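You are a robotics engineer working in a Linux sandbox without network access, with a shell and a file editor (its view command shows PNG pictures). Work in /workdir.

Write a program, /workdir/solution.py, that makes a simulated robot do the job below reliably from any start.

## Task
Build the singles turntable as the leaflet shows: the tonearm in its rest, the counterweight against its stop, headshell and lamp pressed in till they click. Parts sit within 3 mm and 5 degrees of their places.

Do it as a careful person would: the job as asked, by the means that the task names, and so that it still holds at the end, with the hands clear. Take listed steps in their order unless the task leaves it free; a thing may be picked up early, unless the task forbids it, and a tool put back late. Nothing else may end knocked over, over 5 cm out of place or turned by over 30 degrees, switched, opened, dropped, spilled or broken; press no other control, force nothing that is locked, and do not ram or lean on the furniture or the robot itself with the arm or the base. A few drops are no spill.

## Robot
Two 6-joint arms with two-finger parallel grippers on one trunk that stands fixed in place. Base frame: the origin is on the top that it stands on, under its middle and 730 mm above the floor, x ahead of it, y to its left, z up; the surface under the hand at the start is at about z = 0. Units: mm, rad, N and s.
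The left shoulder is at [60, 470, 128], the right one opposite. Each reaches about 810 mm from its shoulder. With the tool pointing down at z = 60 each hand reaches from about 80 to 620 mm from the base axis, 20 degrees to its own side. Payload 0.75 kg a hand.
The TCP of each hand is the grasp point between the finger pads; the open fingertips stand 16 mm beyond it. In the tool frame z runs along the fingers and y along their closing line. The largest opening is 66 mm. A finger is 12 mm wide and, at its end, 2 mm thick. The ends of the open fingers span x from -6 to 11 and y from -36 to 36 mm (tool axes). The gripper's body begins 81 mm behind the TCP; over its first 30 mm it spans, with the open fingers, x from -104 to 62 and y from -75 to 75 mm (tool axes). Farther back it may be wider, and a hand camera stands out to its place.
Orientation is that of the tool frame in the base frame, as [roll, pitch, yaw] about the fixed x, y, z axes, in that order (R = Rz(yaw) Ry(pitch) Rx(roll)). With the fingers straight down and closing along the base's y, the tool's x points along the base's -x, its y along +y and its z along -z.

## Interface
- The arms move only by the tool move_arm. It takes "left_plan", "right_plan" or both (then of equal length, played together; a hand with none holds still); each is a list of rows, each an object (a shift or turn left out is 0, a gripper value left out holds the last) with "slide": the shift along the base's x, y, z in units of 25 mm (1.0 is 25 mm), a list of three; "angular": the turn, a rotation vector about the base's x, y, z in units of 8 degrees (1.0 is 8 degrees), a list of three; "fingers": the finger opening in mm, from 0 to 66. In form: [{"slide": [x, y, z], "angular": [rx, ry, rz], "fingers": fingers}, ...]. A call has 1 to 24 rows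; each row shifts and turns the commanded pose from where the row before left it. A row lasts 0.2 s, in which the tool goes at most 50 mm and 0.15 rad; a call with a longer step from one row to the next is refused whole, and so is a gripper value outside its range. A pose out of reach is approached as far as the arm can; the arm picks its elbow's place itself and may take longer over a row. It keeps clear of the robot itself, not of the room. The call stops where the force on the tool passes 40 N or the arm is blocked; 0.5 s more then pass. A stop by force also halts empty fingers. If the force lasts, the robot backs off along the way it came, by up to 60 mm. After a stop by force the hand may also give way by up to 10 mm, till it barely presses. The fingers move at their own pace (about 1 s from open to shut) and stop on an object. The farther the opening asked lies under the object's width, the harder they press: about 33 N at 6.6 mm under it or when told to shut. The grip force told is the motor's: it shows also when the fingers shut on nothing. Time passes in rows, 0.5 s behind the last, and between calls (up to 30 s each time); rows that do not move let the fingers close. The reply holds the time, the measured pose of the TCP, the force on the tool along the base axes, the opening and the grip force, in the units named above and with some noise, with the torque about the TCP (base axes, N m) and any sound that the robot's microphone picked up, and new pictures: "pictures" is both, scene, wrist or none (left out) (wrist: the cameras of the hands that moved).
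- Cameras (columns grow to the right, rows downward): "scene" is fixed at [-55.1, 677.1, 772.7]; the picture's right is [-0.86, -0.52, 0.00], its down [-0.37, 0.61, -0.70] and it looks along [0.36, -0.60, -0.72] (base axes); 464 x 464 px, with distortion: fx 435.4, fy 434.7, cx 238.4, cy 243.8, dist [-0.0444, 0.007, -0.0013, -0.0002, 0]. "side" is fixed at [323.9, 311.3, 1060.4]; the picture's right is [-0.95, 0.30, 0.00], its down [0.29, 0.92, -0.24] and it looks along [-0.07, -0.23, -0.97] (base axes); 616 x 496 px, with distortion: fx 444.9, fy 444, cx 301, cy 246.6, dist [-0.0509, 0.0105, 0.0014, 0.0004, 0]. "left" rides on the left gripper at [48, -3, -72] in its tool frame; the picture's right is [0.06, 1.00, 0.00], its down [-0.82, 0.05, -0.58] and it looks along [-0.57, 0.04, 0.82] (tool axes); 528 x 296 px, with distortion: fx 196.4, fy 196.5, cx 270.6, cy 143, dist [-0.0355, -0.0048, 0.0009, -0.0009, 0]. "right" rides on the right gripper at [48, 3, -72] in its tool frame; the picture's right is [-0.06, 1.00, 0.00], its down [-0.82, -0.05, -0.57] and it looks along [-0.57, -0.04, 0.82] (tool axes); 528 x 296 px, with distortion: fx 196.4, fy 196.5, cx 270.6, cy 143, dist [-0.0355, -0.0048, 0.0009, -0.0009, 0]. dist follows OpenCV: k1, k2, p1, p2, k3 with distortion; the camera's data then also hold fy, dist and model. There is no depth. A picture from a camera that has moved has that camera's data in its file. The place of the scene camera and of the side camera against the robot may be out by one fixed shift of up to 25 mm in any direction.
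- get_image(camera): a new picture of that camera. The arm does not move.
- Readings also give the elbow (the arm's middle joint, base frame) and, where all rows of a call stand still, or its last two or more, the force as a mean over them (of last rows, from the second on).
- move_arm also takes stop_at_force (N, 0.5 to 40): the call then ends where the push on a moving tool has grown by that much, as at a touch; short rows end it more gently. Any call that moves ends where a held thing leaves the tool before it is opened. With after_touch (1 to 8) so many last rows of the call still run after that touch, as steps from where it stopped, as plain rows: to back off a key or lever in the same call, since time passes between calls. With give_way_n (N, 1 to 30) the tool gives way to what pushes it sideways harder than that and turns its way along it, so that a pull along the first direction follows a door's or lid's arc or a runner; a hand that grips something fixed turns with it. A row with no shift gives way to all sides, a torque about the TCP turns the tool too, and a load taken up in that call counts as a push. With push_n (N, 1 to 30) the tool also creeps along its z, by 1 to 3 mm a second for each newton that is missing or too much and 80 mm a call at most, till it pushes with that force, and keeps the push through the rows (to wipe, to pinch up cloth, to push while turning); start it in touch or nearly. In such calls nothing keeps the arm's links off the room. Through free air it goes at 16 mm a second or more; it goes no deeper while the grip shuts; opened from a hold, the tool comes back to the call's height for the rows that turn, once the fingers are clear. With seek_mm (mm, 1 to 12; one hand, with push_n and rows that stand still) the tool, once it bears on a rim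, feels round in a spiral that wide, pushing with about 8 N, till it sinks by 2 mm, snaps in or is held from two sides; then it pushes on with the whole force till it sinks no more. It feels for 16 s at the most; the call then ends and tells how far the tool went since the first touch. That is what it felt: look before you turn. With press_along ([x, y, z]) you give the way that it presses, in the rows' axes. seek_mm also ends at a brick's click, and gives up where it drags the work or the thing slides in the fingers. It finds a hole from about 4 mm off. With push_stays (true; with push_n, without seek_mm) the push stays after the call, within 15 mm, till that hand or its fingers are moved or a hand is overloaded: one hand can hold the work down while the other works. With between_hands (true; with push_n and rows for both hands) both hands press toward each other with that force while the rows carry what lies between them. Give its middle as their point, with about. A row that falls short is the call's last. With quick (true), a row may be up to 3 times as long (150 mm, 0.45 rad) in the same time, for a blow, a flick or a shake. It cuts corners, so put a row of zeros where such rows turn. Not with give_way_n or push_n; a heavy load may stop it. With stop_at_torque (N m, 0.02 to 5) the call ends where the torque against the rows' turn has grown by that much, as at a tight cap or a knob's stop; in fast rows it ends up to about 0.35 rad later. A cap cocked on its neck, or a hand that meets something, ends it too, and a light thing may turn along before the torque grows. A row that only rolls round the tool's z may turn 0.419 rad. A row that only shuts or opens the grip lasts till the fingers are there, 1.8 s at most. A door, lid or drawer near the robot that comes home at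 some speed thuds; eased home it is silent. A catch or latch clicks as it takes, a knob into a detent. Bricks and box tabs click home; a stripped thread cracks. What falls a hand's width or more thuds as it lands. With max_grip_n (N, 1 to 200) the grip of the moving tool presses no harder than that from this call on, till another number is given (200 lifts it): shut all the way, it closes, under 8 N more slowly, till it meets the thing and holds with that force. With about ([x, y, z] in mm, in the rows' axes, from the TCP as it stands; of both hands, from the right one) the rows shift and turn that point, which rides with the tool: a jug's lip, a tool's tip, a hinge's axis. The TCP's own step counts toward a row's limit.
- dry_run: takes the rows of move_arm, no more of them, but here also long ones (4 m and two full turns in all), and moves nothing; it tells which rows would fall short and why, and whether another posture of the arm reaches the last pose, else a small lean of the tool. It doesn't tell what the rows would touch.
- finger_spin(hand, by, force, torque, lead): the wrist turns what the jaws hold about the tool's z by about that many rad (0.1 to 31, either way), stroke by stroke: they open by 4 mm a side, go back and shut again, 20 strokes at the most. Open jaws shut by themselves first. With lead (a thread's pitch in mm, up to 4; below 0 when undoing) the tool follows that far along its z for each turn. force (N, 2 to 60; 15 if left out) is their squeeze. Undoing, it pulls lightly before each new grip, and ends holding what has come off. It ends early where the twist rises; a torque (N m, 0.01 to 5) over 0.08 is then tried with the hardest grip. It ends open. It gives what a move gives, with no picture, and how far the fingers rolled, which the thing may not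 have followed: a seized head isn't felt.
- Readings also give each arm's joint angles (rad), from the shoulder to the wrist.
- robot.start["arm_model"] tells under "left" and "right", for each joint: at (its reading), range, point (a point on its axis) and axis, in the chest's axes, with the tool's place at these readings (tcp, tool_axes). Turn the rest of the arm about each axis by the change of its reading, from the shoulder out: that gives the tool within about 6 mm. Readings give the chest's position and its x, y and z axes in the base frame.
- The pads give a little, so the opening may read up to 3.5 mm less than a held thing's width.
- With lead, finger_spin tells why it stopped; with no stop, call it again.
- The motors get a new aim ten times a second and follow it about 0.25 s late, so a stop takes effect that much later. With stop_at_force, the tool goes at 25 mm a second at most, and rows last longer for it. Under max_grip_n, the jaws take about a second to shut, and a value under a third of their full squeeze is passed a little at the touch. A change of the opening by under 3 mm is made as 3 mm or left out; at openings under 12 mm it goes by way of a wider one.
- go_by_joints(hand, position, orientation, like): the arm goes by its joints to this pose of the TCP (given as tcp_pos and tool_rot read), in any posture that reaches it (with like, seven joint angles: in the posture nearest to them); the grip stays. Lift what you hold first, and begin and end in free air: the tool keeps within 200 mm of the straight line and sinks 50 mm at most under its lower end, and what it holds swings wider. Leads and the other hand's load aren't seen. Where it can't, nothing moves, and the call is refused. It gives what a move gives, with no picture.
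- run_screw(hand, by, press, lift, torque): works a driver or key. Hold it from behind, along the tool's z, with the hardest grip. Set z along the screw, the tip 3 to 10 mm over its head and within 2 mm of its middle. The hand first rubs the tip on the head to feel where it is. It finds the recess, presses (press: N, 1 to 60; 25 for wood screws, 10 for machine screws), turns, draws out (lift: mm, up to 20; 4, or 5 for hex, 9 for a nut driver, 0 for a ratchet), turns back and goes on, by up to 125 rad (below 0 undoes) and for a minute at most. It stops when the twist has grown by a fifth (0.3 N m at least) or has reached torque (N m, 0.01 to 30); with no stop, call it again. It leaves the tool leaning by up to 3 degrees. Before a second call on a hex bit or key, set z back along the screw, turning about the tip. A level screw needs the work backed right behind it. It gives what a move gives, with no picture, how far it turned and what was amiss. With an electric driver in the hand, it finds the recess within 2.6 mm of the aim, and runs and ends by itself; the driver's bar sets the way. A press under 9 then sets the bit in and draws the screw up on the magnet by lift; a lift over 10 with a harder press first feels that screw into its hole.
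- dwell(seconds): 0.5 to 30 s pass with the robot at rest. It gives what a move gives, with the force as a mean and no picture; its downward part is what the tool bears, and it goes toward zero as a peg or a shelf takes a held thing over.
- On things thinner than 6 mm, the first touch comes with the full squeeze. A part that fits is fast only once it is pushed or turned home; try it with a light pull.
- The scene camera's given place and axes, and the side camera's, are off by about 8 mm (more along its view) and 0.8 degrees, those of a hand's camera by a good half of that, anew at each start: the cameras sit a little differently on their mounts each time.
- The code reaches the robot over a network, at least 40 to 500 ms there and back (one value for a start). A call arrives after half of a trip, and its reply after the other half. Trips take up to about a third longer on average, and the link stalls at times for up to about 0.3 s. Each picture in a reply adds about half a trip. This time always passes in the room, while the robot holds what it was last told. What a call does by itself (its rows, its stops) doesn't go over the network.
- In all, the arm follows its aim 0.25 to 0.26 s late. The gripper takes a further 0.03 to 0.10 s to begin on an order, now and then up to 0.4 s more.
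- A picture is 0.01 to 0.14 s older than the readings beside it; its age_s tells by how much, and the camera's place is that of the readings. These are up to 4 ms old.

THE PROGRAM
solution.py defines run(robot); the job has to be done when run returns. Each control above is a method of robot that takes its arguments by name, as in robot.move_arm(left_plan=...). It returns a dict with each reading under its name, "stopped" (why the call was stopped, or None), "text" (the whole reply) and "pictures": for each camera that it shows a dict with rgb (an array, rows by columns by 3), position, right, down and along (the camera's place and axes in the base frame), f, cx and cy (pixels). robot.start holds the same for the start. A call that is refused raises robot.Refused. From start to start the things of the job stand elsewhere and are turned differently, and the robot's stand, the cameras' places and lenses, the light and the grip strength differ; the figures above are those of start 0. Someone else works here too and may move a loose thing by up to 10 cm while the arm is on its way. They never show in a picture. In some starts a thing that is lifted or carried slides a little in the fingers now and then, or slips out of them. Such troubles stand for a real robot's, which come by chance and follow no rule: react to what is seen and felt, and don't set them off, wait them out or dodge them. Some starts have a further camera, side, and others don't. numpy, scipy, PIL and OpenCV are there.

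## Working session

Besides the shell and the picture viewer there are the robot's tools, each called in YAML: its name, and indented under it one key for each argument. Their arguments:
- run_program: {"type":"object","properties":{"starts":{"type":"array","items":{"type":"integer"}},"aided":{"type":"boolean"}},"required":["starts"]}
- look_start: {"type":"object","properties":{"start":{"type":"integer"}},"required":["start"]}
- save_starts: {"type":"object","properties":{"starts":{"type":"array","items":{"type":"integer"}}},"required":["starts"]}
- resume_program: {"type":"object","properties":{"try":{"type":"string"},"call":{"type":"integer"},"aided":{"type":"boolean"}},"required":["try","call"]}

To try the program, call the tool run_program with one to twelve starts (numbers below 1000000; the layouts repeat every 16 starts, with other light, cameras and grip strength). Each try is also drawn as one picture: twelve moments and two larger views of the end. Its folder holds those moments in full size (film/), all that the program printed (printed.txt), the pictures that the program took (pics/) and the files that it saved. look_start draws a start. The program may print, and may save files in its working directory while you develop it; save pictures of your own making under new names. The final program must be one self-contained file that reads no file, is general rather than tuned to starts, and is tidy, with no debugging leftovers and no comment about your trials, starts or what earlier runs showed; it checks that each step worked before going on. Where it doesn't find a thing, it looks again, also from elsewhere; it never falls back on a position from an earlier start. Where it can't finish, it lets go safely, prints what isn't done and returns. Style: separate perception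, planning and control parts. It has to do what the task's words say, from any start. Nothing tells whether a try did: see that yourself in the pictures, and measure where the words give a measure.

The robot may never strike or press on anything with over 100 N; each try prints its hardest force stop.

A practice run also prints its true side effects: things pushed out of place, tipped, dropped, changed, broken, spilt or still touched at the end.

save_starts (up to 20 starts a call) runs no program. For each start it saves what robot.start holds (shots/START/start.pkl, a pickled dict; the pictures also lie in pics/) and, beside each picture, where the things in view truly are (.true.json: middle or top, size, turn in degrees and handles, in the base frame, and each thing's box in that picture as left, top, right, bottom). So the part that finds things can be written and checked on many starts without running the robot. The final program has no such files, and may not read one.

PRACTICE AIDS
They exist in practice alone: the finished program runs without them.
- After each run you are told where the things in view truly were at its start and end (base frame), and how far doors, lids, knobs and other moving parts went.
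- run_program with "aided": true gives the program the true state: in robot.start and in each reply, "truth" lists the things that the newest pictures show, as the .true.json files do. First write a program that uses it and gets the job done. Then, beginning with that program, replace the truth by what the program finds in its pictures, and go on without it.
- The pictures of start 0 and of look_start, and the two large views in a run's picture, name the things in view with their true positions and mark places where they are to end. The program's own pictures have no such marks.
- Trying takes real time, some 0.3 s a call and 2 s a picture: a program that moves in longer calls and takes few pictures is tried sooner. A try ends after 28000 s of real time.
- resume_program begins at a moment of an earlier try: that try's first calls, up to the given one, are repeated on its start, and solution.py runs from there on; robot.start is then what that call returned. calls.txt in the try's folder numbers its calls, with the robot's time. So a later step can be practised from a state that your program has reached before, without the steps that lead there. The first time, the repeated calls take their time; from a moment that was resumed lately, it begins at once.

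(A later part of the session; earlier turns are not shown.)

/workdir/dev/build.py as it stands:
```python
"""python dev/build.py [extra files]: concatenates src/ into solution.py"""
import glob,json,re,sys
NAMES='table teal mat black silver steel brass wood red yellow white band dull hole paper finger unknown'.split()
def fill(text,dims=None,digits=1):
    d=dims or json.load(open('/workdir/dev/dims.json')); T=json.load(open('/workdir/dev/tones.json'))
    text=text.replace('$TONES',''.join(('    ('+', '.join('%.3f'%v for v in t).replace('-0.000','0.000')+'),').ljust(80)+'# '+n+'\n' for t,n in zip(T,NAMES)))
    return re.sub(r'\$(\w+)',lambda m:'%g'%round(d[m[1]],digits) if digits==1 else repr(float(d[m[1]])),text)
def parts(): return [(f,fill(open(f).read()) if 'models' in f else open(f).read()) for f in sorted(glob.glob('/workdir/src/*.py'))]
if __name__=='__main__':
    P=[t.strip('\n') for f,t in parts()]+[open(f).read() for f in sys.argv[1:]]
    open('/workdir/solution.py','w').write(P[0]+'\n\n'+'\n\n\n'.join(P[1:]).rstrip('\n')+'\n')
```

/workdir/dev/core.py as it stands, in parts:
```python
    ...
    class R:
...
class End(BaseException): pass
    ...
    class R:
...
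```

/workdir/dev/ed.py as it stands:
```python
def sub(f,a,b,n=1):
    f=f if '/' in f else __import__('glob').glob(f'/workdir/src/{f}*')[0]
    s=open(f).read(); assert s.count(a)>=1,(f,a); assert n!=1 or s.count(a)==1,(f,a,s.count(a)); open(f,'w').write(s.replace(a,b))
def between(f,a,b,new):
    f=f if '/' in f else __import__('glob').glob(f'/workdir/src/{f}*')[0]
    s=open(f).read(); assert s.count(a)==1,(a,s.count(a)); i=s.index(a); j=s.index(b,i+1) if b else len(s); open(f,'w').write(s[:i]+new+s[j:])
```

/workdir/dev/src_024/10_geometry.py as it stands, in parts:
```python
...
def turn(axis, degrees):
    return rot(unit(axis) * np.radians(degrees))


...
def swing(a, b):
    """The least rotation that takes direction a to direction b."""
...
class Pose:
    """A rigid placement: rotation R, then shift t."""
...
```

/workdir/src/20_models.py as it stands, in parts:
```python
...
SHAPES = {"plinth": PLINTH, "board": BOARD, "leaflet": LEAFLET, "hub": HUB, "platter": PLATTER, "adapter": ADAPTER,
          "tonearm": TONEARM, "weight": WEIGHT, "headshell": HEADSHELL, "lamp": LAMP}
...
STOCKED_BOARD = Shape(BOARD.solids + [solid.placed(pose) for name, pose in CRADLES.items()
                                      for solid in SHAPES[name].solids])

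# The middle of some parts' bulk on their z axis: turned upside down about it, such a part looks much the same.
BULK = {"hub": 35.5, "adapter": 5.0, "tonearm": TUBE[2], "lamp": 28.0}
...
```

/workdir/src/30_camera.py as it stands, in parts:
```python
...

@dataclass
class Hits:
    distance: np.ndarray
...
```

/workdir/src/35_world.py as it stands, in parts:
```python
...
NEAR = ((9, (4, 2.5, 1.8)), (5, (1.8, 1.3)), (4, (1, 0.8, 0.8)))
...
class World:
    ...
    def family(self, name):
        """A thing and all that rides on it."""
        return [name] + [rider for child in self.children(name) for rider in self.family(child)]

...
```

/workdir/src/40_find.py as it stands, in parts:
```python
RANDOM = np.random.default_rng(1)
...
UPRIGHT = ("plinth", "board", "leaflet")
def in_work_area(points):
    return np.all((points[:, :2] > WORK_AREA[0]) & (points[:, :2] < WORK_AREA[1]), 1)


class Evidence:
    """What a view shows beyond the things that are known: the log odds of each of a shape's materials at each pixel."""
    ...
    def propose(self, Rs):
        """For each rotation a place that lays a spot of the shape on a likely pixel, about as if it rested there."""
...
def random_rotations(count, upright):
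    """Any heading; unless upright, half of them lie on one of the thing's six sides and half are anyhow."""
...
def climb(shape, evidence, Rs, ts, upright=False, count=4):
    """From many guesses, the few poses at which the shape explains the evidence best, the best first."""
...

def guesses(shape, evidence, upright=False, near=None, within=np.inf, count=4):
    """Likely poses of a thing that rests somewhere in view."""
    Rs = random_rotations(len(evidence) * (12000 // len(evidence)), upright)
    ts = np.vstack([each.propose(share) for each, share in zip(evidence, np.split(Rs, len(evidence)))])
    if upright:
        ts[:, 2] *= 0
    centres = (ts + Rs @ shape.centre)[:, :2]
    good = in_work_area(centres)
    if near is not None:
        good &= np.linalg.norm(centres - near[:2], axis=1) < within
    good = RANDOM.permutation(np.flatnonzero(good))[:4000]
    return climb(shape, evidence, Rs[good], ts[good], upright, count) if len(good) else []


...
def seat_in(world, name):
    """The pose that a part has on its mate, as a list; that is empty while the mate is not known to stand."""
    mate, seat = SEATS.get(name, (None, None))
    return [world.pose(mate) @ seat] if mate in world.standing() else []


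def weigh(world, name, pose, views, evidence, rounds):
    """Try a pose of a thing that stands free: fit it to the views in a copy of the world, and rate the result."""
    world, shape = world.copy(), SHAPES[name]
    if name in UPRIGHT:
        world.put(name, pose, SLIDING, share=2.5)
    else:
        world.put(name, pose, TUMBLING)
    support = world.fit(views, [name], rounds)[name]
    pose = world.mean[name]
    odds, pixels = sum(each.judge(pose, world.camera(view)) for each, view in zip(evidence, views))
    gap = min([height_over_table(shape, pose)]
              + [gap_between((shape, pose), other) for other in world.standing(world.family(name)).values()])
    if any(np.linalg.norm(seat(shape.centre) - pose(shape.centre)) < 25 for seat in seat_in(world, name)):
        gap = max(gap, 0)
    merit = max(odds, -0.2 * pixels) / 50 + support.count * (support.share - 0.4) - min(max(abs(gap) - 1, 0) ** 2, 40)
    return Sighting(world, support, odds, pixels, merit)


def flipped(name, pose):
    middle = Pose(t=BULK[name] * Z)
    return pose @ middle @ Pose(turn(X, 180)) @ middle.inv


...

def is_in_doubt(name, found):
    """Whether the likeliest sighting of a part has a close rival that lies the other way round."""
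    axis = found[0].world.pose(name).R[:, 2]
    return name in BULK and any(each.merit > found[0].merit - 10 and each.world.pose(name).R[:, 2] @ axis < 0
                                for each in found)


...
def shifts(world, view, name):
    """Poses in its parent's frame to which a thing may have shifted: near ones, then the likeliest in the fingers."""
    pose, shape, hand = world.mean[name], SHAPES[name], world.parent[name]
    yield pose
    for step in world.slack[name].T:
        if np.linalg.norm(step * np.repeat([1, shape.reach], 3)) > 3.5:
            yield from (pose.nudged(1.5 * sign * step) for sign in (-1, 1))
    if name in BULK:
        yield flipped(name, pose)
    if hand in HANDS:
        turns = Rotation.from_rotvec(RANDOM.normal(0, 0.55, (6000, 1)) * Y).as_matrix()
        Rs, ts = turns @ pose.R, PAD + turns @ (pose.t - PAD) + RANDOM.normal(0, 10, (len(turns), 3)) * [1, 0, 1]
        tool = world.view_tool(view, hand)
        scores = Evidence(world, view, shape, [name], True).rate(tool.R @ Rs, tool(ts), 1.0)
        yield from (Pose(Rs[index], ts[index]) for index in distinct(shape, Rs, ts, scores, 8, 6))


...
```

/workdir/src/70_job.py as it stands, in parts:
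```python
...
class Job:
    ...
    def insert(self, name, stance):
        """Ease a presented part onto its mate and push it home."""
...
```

```bash
cd /workdir && export OMP_NUM_THREADS=1 OPENBLAS_NUM_THREADS=1 && python - <<'E'
import sys; sys.path.insert(0,'dev')
from ed import *
sub('20','''# The middle of some parts' bulk on their z axis: turned upside down about it, such a part looks much the same.''','''# The middle of some parts' bulk on their z axis: turned over about it, such a part looks much the same.''')
between('40','def guesses(','@dataclass\nclass Sighting','''def guesses(shape, evidence, upright=False, near=None, within=np.inf, count=4, seats=()):
    """Likely poses of a thing that rests somewhere in view, or is swung round on one of some seats."""
    Rs = random_rotations(len(evidence) * (12000 // len(evidence)), upright)
    ts = np.vstack([each.propose(share) for each, share in zip(evidence, np.split(Rs, len(evidence)))])
    if upright:
        ts[:, 2] *= 0
    centres = (ts + Rs @ shape.centre)[:, :2]
    good = in_work_area(centres)
    if near is not None:
        good &= np.linalg.norm(centres - near[:2], axis=1) < within
    good = RANDOM.permutation(np.flatnonzero(good))[:4000]
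    Rs, ts = Rs[good], ts[good]
    for seat in seats:
        Rs, ts = np.vstack([Rs, random_rotations(400, True) @ seat.R]), np.vstack([ts, np.tile(seat.t, (400, 1))])
    return climb(shape, evidence, Rs, ts, upright, count) if len(ts) else []


''')
between('40','def flipped(','def is_in_doubt','''def flips(name, pose):
    """The pose of a round part that is turned end over end, as a list; that is empty for other things."""
    middle = Pose(t=BULK.get(name, 0) * Z)
    return [pose @ middle @ Pose(turn(X, 180)) @ middle.inv] if name in BULK and SHAPES[name].is_round else []


def sight(world, name, views, near=None, within=np.inf, rounds=NEAR, known=()):
    """The likely poses of a thing that stands free somewhere in the views, the likeliest first."""
    shape = STOCKED_BOARD if name == "board" and name not in world.parent else SHAPES[name]
    evidence = [Evidence(world, view, shape, world.family(name)) for view in views]
    seats = [seat for seat in seat_in(world, name) if near is not None and np.linalg.norm(seat.t - near) < 100]
    poses = guesses(shape, evidence, name in UPRIGHT, near, within, seats=seats) + seats
    if name == "platter":
        poses += guesses(shape, evidence, True, near, within, count=2)
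    poses += [*known, world.pose(name)] if name in world.parent else known
    found = [weigh(world, name, pose, views, evidence, rounds) for pose in poses]
    for _ in range(2 if found and name in BULK else 0):
        best = max(found, key=lambda each: each.merit).world.pose(name)
        middle = Pose(t=best(BULK[name] * Z))
        level = middle @ Pose(swing(best.R[:, 2], Z)) @ middle.inv @ best
        found += [weigh(world, name, pose, views, evidence, rounds)
                  for pose in (level, *flips(name, best), *flips(name, level))]
    return sorted(found, key=lambda each: -each.merit)


''')
sub('40','''    if name in BULK:
        yield flipped(name, pose)
''','''    yield from flips(name, pose)
''')
sub('40','if any(np.linalg.norm(seat(shape.centre) - pose(shape.centre)) < 25 for seat in seat_in(world, name)):','if any(np.linalg.norm(seat.t - pose.t) < 25 for seat in seat_in(world, name)):')
E
grep -n flipped src/*.py; (python dev/b3.py runs/024_start112 runs/024_start125 > /tmp/a.txt 2>&1 &  python dev/b3.py runs/024_start115 runs/023_start98 > /tmp/b.txt 2>&1; wait); cat /tmp/a.txt /tmp/b.txt | grep -E "tonearm|BAD|rror"
```

```text
ok 024_start112 [116, 118] tonearm tilt 91/90 d 8 s 0.71 m 171 lead 19
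ok 024_start112 [152, 155] tonearm tilt 92/92 d 4 s 0.77 m 201 lead 213
ok 024_start112 [173, 176] tonearm tilt 92/92 d 5 s 0.79 m 185 lead 161
ok 024_start125 [127, 129] tonearm tilt 91/90 d 3 s 0.69 m 145 lead 172
ok 024_start115 [111, 113] tonearm tilt 91/90 d 4 s 0.69 m 171 lead 135
ok 023_start98 [139, 141] tonearm tilt 91/90 d 1 s 0.67 m 204 lead 43
```

```bash
cd /workdir; cat dev/cfg.json; wc -l src/*.py; ls runs | tail -5; python dev/build.py && python dev/lint.py | tail -20; python dev/build.py dev/trace.py; wc -l solution.py
```

```text
{}
    19 src/00_head.py
   306 src/10_geometry.py
    68 src/15_linkage.py
   167 src/20_models.py
   201 src/30_camera.py
   291 src/35_world.py
   319 src/40_find.py
   555 src/50_plan.py
   246 src/60_control.py
   502 src/70_job.py
  2674 total
024_start125
024_start126
025_start7
026_start112
027_start99
unused local lift in parking
unused local spot in genexpr
unused local others in _free
unused local without in viewpoints
unused local seats in seating_grips
unused local probes in handover
unused local pose in _meeting
unused local leeway in choose_grip
unused local loose in choose_grip
unused local seats in choose_grip
unused local chest in __init__
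unused local hand in _rows
unused local start in _rows
unused local end in _rows
unused local hand in _line
unused local target in look_at
unused local distance in look_at
unused local eyes in look_at
unused local pose in grasp
longest line 128
2810 solution.py
```

```bash
cd /workdir; cat src/70_job.py
```

```text
# ======================================================================================
# The job
# ======================================================================================

class Missing(Unable):
    """A thing was not found although the whole work area was searched."""


class Askew(Unable):
    """A part does not lie in the fingers as it was thought to."""


class Scout:
    """Takes the hand cameras to where they are needed, and keeps the estimate true."""

    def __init__(self, motion):
        self.motion, self.arms, self.world = motion, motion.arms, motion.world
        self.support = {}

    def look(self, hand, without=()):
        """Take in a picture from where a hand is, and tell each thing's support in it."""
        self.motion.check_load(hand)
        for name in self.world.children(hand):
            self.world.loosen(name, 0.25)
        self.support = observe(self.world, self.arms.view(hand), without)
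        return self.support

    def sweep(self):
        """Pictures of the whole work area from above; one with the fingers half shut shows where each camera sits."""
        views = []
        for hand, side in (("right", -1), ("left", 1)):
            for y, tilt, opening in ((540, 0, WIDEST), (380, 0, 25), (220, 0, WIDEST), (115, 15, WIDEST)):
                tool = Pose(pointing(-90 * side, tilt), (290, side * y, 260))
                self.motion.travel(hand, self.arms.linkages[hand].solve(tool))
                if abs(self.arms.gap(hand) - opening) > 5:
                    self.arms.fingers(hand, opening)
                views.append(self.arms.view(hand))
                self.world.add_view(views[-1])
        self.world.fit(views, sum(FINGER_NAMES.values(), []), FAR[1:])
        return views

    def survey(self):
        """Find the things from above. Of one that is seen only dimly, the likeliest spot is noted."""
        world, views = self.world, self.sweep()
        for name in ("plinth", "board", "leaflet", "platter", "hub", "adapter", "lamp"):
            if name in world.parent:
                continue
            found = sight(world, name, views, rounds=FAR if name in UPRIGHT else FAR[1:] if name == "platter" else NEAR)
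            if found and found[0].sound:
                world.adopt(found[0].world)
                if name == "board":
                    for part, cradle in CRADLES.items():
                        world.put(part, world.pose("board") @ cradle, TUMBLING, share=0.4)
                    world.fit(views, list(CRADLES))
            elif found:
                self.motion.lost[name] = found[0].world.centre(name)

    def look_at(self, target, distance, without=(), earlier=(), hands=HANDS):
        """A view of a spot, from another side than some earlier views; None where no idle hand gets there."""
        for hand in filter(self.world.children, HANDS):
            self.motion.go_home(hand)
        eyes = [self.world.camera(view).t for view in earlier]
        options = [Planner(self.world, hand).viewpoints(target, self.arms.angles(hand), distance, eyes, without)
                   for hand in hands if not self.world.children(hand)]
        return self._look_from(heapq.merge(*options, key=lambda option: option[0]), without)

    def _look_from(self, viewpoints, without=()):
        for _, hand, angles in itertools.islice(viewpoints, 5):
            with suppress(Blocked):
                self.motion.travel(hand, angles)
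                if self.arms.gap(hand) < 45:
                    self.arms.fingers(hand, WIDEST)
                self.look(hand, without)
                return self.world.views[-1]
        return None

    def look_around(self, target, without=(), distance=70):
        first = self.look_at(target, distance, without)
        second = first and self.look_at(target, distance, without, [first], [first.hand])
        return [view for view in (first, second) if view]

    def look_across(self, name):
        """Have the idle hand look at a held part along the line on which the fingers close, if it gets there."""
        holder = self.world.parent[name]
        hand, target = OTHER[holder], self.motion.pose(name)(PARTS[name].guides).mean(0)
        self.world.loosen(name, 0.6)
        self._look_from(self.motion.planner(hand).viewpoints(target, self.arms.angles(hand), without=[name],
                                                             along=self.motion.tool(holder).R[:, 1]))
        self.motion.go_home(hand)

    def locate(self, name):
        """Find a thing's pose from close by. Where it is not at its last place, search ever further from there."""
        world = self.world
        last = world.centre(name) if name in world.parent else self.motion.lost.get(name, np.array([300, -200, 0]))
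        if self._examine(name, last):
            return
        if not world.children(name):
            world.forget(name)
        spots = sorted(SEARCH_SPOTS, key=lambda spot: np.linalg.norm(spot[:2] - last[:2]))
        for first in range(0, len(spots), 3):
            world.drop_views()
            views = [view for view in (self.look_at(spot, 170, [name]) for spot in spots[first:first + 3]) if view]
            found = views and sight(world, name, views)
            if found and found[0].promising and self._examine(name, found[0].world.centre(name)):
                return
        raise Missing(f"the {name} is nowhere to be seen")

    def _examine(self, name, spot):
        """Look for a thing at a spot and, if it seems to be nearby, there; tell whether it was found."""
        world = self.world
        for _ in range(3):
            world.drop_views()
            views = self.look_around(np.r_[spot[:2], np.clip(spot[2], 10, 110)], [name], 200 if name in UPRIGHT else 70)
            found = views and sight(world, name, views, spot, 140, FAR if name in UPRIGHT else NEAR)
            if not found or not found[0].promising:
                return False
            spot, last = found[0].world.centre(name), spot
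            if np.linalg.norm((spot - last)[:2]) < 30:
                best = self._make_sure(name, views, found)
                if best.sound:
                    world.adopt(best.world)
                return best.sound
        return False

    def _make_sure(self, name, views, found):
        """Add views from further sides while it is in doubt which way round a part lies; return the best sighting."""
        while len(views) < 4 and is_in_doubt(name, found):
            spot = found[0].world.centre(name)
            view = self.look_at(spot, 70, [name], views, [views[0].hand])
            if not view:
                break
            views = views + [view]
            found = sight(self.world, name, views, spot, 40, known=[found[0].world.pose(name)])
        return found[0]


class Job:
    """The steps of the leaflet, each checked before the next."""

    TRIES = 12
    POKES = (8, 12, 16, 20, 25, 30)
    TAPS = (0, 180, 90, 270, 45, 225, 135, 315, 0, 180)     # the directions, in degrees, in which to feel for a hole

    def __init__(self, robot):
        self.arms = Arms(robot)
        self.world = World(self.arms.linkages, self.arms.mounts)
        self.motion = Motion(self.arms, self.world)
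        self.scout = Scout(self.motion)
        self.seated, self.clicked, self.failures = set(), set(), dict.fromkeys(PARTS, 0)

    def holder(self, name):
        return self.world.parent.get(name) if self.world.parent.get(name) in HANDS else None

    def way(self, name):
        return self.world.pose(PARTS[name].mate).R @ PARTS[name].way

    def misfit(self, name):
        return PARTS[name].misfit(self.world.pose(PARTS[name].mate), self.motion.pose(name))

    # ---- taking

    def grasp(self, name, stance):
        """Close in on a part by sight and shut the fingers on it. Returns its pose in the tool's frame."""
        motion, arms, hand, grip = self.motion, self.arms, stance.hand, stance.grip
        planned = stance.tool
        for standoff in (STANDOFF, 22):
            motion.move(hand, backed(stance.tool, standoff))
            if abs(arms.gap(hand) - stance.opening) > 2:
                arms.fingers(hand, stance.opening)
            support = self.scout.look(hand)[name]
            pose = motion.pose(name) if self.holder(name) else as_it_rests(name, motion.pose(name))
            stance.tool = nearest_tool([pose @ turn_ for turn_ in PARTS[name].alike], grip.held, stance.tool)
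            if support.denies or stance.tool.apart(planned) > (25 if self.holder(name) else 10):
                raise Unable(f"the {name} is no longer where it was")
        try:
            motion.home_in(hand, stance.tool, stance.tool.R[:, 2], grip.pads, 1.2)
            arms.fingers(hand, 0)
            if not grip.least < arms.gap(hand) < grip.width + 3:
                raise Unable(f"the fingers have not got hold of the {name}")
        except Unable:
            self.world.shunned[hand].append(stance.tool)
            arms.fingers(hand, stance.opening)
            motion.back_off(hand)
            raise
        motion.grips[hand] = grip
        return grip.held.moved((motion.tool(hand).inv(stance.tool(grip.spot)) - grip.spot) * [1, 0, 1])

    def check_hold(self, name, hand):
        if self.scout.look(hand)[name].denies:
            raise Askew(f"the {name} does not lie in the fingers as it should")

    def take(self, name):
        """Take a part up from where it lies, or draw it off its mate if it is on that askew."""
        engaged = PARTS[name].has_entered(self.misfit(name))
        for rider in self.world.children(name):
            self.seated.discard(rider)
            self.motion.lose(rider)
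        stance = choose_grip(self.world, name) or choose_grip(self.world, name, leeway=LEEWAY)
        if not stance:
            raise Unable(f"the {name} lies where no hand can take it")
        held = self.grasp(name, stance)
        self.world.drop_views()
        self.world.hold(name, stance.hand, held)
        self.clicked.discard(name)
        if engaged:
            self.withdraw(name)
        else:
            self.motion.slide(stance.hand, self.motion.tool(stance.hand).moved(45 * Z))
        self.check_hold(name, stance.hand)

    def hand_over(self, name, handover):
        giver, taker = handover.giving.hand, handover.taking.hand
        self.motion.travel(giver, self.world.angles_for(giver, handover.giving.tool))
        self.world.drop_views()
        self.check_hold(name, giver)
        self.world.doubt(self.world.views[-1], spread(4, 1))
        held = self.grasp(name, handover.taking)
        self.arms.fingers(giver, handover.giving.opening)
        self.world.hold(name, taker, held)
        self.motion.back_off(giver)
        self.check_hold(name, taker)

    def grip(self, name):
        return self.motion.grips[self.holder(name)].holding(self.world.mean[name])

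    def make_ready(self, name):
        """Change the hold on a part, in mid-air or by way of the table, till it can be seated. Returns that stance."""
        for changes in range(5):
            hand, grip = self.holder(name), self.grip(name)
            stance = grip.cost < MAKESHIFT and Planner(self.world, hand, leeway=LEEWAY).leaving(name, grip, 35)
            cost = stance.cost - 5 * (1 + changes) if stance else STRANDED
            if cost < HANDING:
                return stance
            relay = Relay(self.world, name, hand, LEEWAY)
            parking = relay.parking(grip, min(cost - PARKING, 16))
            handover = relay.handover(grip, PARKING + parking.cost + 5 * changes if parking else cost)
            if handover:
                self.hand_over(name, handover)
            elif stance and not parking:
                return stance
            else:
                self.put_down(name, parking)
                self.scout.locate(name)
                self.take(name)
        raise Askew(f"the {name} cannot be seated as it is held")

    # ---- seating

    def seating_tool(self, name, stance):
        """Where a stance's tool has to be, by the newest estimate, for its part to sit."""
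        return nearest_tool(PARTS[name].seats(self.world.pose(PARTS[name].mate)), self.world.mean[name], stance.tool)

    def present(self, name, stance):
        """Bring a held part, by sight, in line with its seat and just short of its mate."""
        world, motion, part, hand = self.world, self.motion, PARTS[name], stance.hand
        planned = stance.tool

        def before(distance):
            stance.tool = self.seating_tool(name, stance)
            if stance.tool.apart(planned, 60) > 25:
                raise Unable(f"the {name} or its seat has shifted")
            return stance.tool.moved(-(part.depth + distance) * self.way(name))

        world.drop_views()
        for distance in (18, 9, 9, 9):
            aimed = before(distance)
            motion.move(hand, aimed)
            self.check_hold(name, hand)
            for thing in {"plinth", part.mate} - {"hub"}:
                if self.scout.support[thing].denies:
                    raise Unable(f"the {thing} is not where it was thought to be")
            if distance == 18 and (name == "lamp" or self.failures[name]):
                self.scout.look_across(name)
            if distance < 18 and aimed.apart(before(distance)) < 2:
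                break
        self.line_up(name, stance.tool)

    def line_up(self, name, line):
        """Bring a held part to just short of its mate, on the line along which the tool would come to a pose."""
        part, way = PARTS[name], self.way(name)
        self.motion.home_in(self.holder(name), line.moved(-(part.depth + 2) * way), way,
                            self.world.mean[name](part.guides), 0.7)

    def enter(self, name, line):
        """Tap a lined-up part on its mate till it goes in, each time a little aside of where it has sunk deepest.

        Returns the line on which it went in.
        """
        part, way, best, least = PARTS[name], self.way(name), line, np.inf
        aside = 1.7 * unit(np.cross(way, line.R[:, 1]))
        for direction in (None, *self.TAPS):
            if direction is not None:
                line = best.moved(turn(way, direction) @ aside)
                self.line_up(name, line)
            self.arms.press(self.holder(name), way, 4, part.depth + 4)
            misfit = self.misfit(name)
            if part.has_entered(misfit):
                return line
            if misfit.short < least - 0.4:
                best, least = line, misfit.short
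        raise Unable(f"the {name} has not found its way onto its seat")

    def insert(self, name, stance):
        """Ease a presented part onto its mate and push it home."""
        arms, part, hand, clicks = self.arms, PARTS[name], stance.hand, self.arms.clicks
        line = self.enter(name, stance.tool)
        if not (part.clicks and arms.clicks > clicks):
            self.check_entry(name, hand)
            self.motion.shove(hand, line, self.way(name), self.world.mean[name](part.guides[0]), part.forces)
        if part.clicks and arms.clicks > clicks:
            self.clicked.add(name)
        elif part.clicks and part.button is None:
            self.check_entry(name, hand)
            raise Unable(f"the {name} has not clicked")

    def glide(self, name, stance):
        """Slide a presented part along its mate, and leave it lightly pushed against its stop."""
        hand, way = stance.hand, self.way(name)
        for _ in range(3):
            self.motion.advance(hand, self.seating_tool(name, stance).moved(3 * way), way)
            reached = self.misfit(name).short < 2
            if not PARTS[name].has_entered(self.misfit(name)):
                self.arms.seek(hand, way, 6)
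            self.check_entry(name, hand)
            if reached:
                return
        if self.misfit(name).short > 5:
            raise Unable(f"the {name} has stuck on its way")

    def look_after_touch(self, name, hand):
        """Look at a part and at all that a push on it may have shifted, and tell the part's support."""
        self.world.loosen("plinth", 0.1)
        if PARTS[name].mate != "plinth":
            self.world.loosen(PARTS[name].mate, 0.7)
        return self.scout.look(hand)[name]

    def check_entry(self, name, hand):
        self.world.loosen(name, 0.3)
        if self.look_after_touch(name, hand).denies or not PARTS[name].has_entered(self.misfit(name)):
            raise Unable(f"the {name} has not gone onto its seat")

    def withdraw(self, name):
        """Draw a held part back from its mate, if it is at that."""
        hand, misfit, depth = self.holder(name), self.misfit(name), PARTS[name].depth
        if misfit.aside < 30 and -30 < misfit.short < depth + 10:
            self.motion.slide(hand, self.motion.tool(hand).moved((misfit.short - depth - 14) * self.way(name)), Motion.SLOW)

    def settle(self, name, along=0):
        """From now on, take a part to be on its seat, give or take so many mm along its way."""
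        part = PARTS[name]
        pose = self.world.pose(part.mate).inv @ self.motion.pose(name)
        seat = part.nearest_seat(Pose(), pose)
        seat.R = swing(pose.R[:, 2], seat.R[:, 2]) @ pose.R
        self.world.put(name, seat, part.slack(along), part.mate, 0.7)

    def release(self, name, stance):
        self.settle(name, along=4)
        self.arms.fingers(stance.hand, stance.opening)
        self.world.drop_views()
        self.motion.back_off(stance.hand)
        self.check_seat(name, stance.hand)

    def check_seat(self, name, hand):
        if self.look_after_touch(name, hand).weak:
            raise Unable(f"the {name} does not seem to sit right")

    def poke(self, name):
        """Press a part that has entered its mate home with shut fingertips."""
        world, motion, part = self.world, self.motion, PARTS[name]
        stances = [stance for stance in (Planner(world, hand).poking(name) for hand in HANDS) if stance]
        if not stances:
            raise Unable(f"no hand can press on the {name}")
        stance = min(stances, key=lambda each: each.cost + 2 * (each.hand != world.views[-1].hand))
        hand, way, clicks = stance.hand, self.way(name), self.arms.clicks

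        def above(distance):
            return stance.tool.moved(world.pose(name)(part.button) - stance.tool(FINGERTIP) - distance * way)

        motion.move(hand, above(40))
        self.check_entry(name, hand)
        self.arms.fingers(hand, 0)
        motion.slide(hand, above(14))
        self.check_entry(name, hand)
        motion.home_in(hand, above(3), way, [FINGERTIP], 0.8)
        self.arms.press(hand, way, 3, 6)
        motion.shove(hand, motion.tool(hand), way, FINGERTIP, self.POKES)
        if self.arms.clicks > clicks:
            self.clicked.add(name)
            self.settle(name)
        motion.slide(hand, above(40))
        self.arms.fingers(hand, WIDEST)
        self.check_seat(name, hand)

    def sits(self, name):
        return self.misfit(name).none and (name in self.clicked or not PARTS[name].clicks)

    def fit(self, name):
        """One try at a step of the leaflet, from wherever the part is."""
        part = PARTS[name]
        for other in PARTS:
            if other != name and self.holder(other):
                self.put_down(other)
        if "plinth" not in self.world.parent or self.failures[name]:
            self.scout.locate("plinth")
        if not self.holder(name):
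            self.scout.locate(name)
            if not (self.sits(name) or part.button is not None and part.has_entered(self.misfit(name))):
                self.take(name)
        if self.holder(name):
            stance = self.make_ready(name)
            self.present(name, stance)
            (self.glide if part.glides else self.insert)(name, stance)
            self.release(name, stance)
        if part.button is not None and not self.sits(name):
            self.poke(name)
        if not self.sits(name):
            raise Unable(f"the {name} does not seem to sit right")
        self.settle(name)

    def put_down(self, name, stance=None):
        """Lay a held part on the table: as planned, else ready to be seated, else just as it hangs from the hand."""
        hand, grip = self.holder(name), self.grip(name)
        planner, hanging = Planner(self.world, hand, leeway=LEEWAY), [-grip.held.R[2]]
        stance = (stance or planner.parking(name, grip, PARTS[name].rests, 16, takers=[hand])
                  or planner.parking(name, grip, hanging, room=90) or planner.parking(name, grip, hanging, room=15))
        if not stance:
            raise Unable(f"there is no room to put the {name} down")
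        self.motion.move(hand, stance.tool.moved(25 * Z))
        self.let_go(name, stance.opening)

    def let_go(self, name, opening):
        """Lower a held part till it bears on what lies under it, and leave it there."""
        hand = self.holder(name)
        for _ in range(8):
            height = self.motion.tool(hand).t[2]
            self.arms.press(hand, -Z, 4, 30)
            if height - self.motion.tool(hand).t[2] < 35:
                break
        pose = self.motion.pose(name)
        self.arms.fingers(hand, opening)
        self.world.put(name, pose, TUMBLING)
        self.motion.back_off(hand)

    def review(self, name):
        """Look at a seated part once more, and open its step again unless it plainly sits."""
        self.world.drop_views()
        self.world.loosen("plinth", 0.2)
        self.world.loosen(name, 0.7)
        if self.scout.look_at(self.world.centre(name), 70) and (self.scout.support[name].weak or not self.sits(name)):
            self.seated.discard(name)

    # ---- the whole

    def attempt(self, step, *arguments):
        """Do a step, and return the trouble that it ran into, if any."""
        try:
            step(*arguments)
        except Exception as trouble:
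            print(f"Trouble: {trouble}.")
            return trouble
        return None

    def recover(self, name, trouble):
        """Clear up after a failed try at a step."""
        self.failures[name] += self.TRIES // 3 if isinstance(trouble, Missing) else 1
        if self.holder(name):
            self.attempt(self.withdraw, name)
        if self.holder(name) and (isinstance(trouble, Askew) or self.failures[name] % 3 == 0):
            self.attempt(self.put_down, name)
        if PARTS[name].mate == "tonearm":
            self.attempt(self.review, "tonearm")

    def open_steps(self):
        return [name for name in PARTS if name not in self.seated]

    def assemble(self):
        """Do the open steps in their order, till none is left or one has failed too often."""
        while self.open_steps() and self.failures[self.open_steps()[0]] < self.TRIES:
            name = self.open_steps()[0]
            trouble = self.attempt(self.fit, name)
            if trouble:
                self.recover(name, trouble)
            else:
                self.seated.add(name)

    def build(self):
        self.attempt(self.scout.survey)
        self.assemble()
        if not self.open_steps():
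            for name in list(PARTS)[:0:-1]:
                self.attempt(self.review, name)
            self.assemble()
        for hand in HANDS:
            for name in self.world.children(hand):
                if self.attempt(self.put_down, name) and self.holder(name):
                    self.attempt(self.let_go, name, min(self.arms.gap(hand) + 10, WIDEST))
            self.attempt(self.motion.go_home, hand)
        print("Not done: " + ", ".join(self.open_steps()) + "." if self.open_steps() else "The turntable is built.")


def run(robot):
    Job(robot).build()
```

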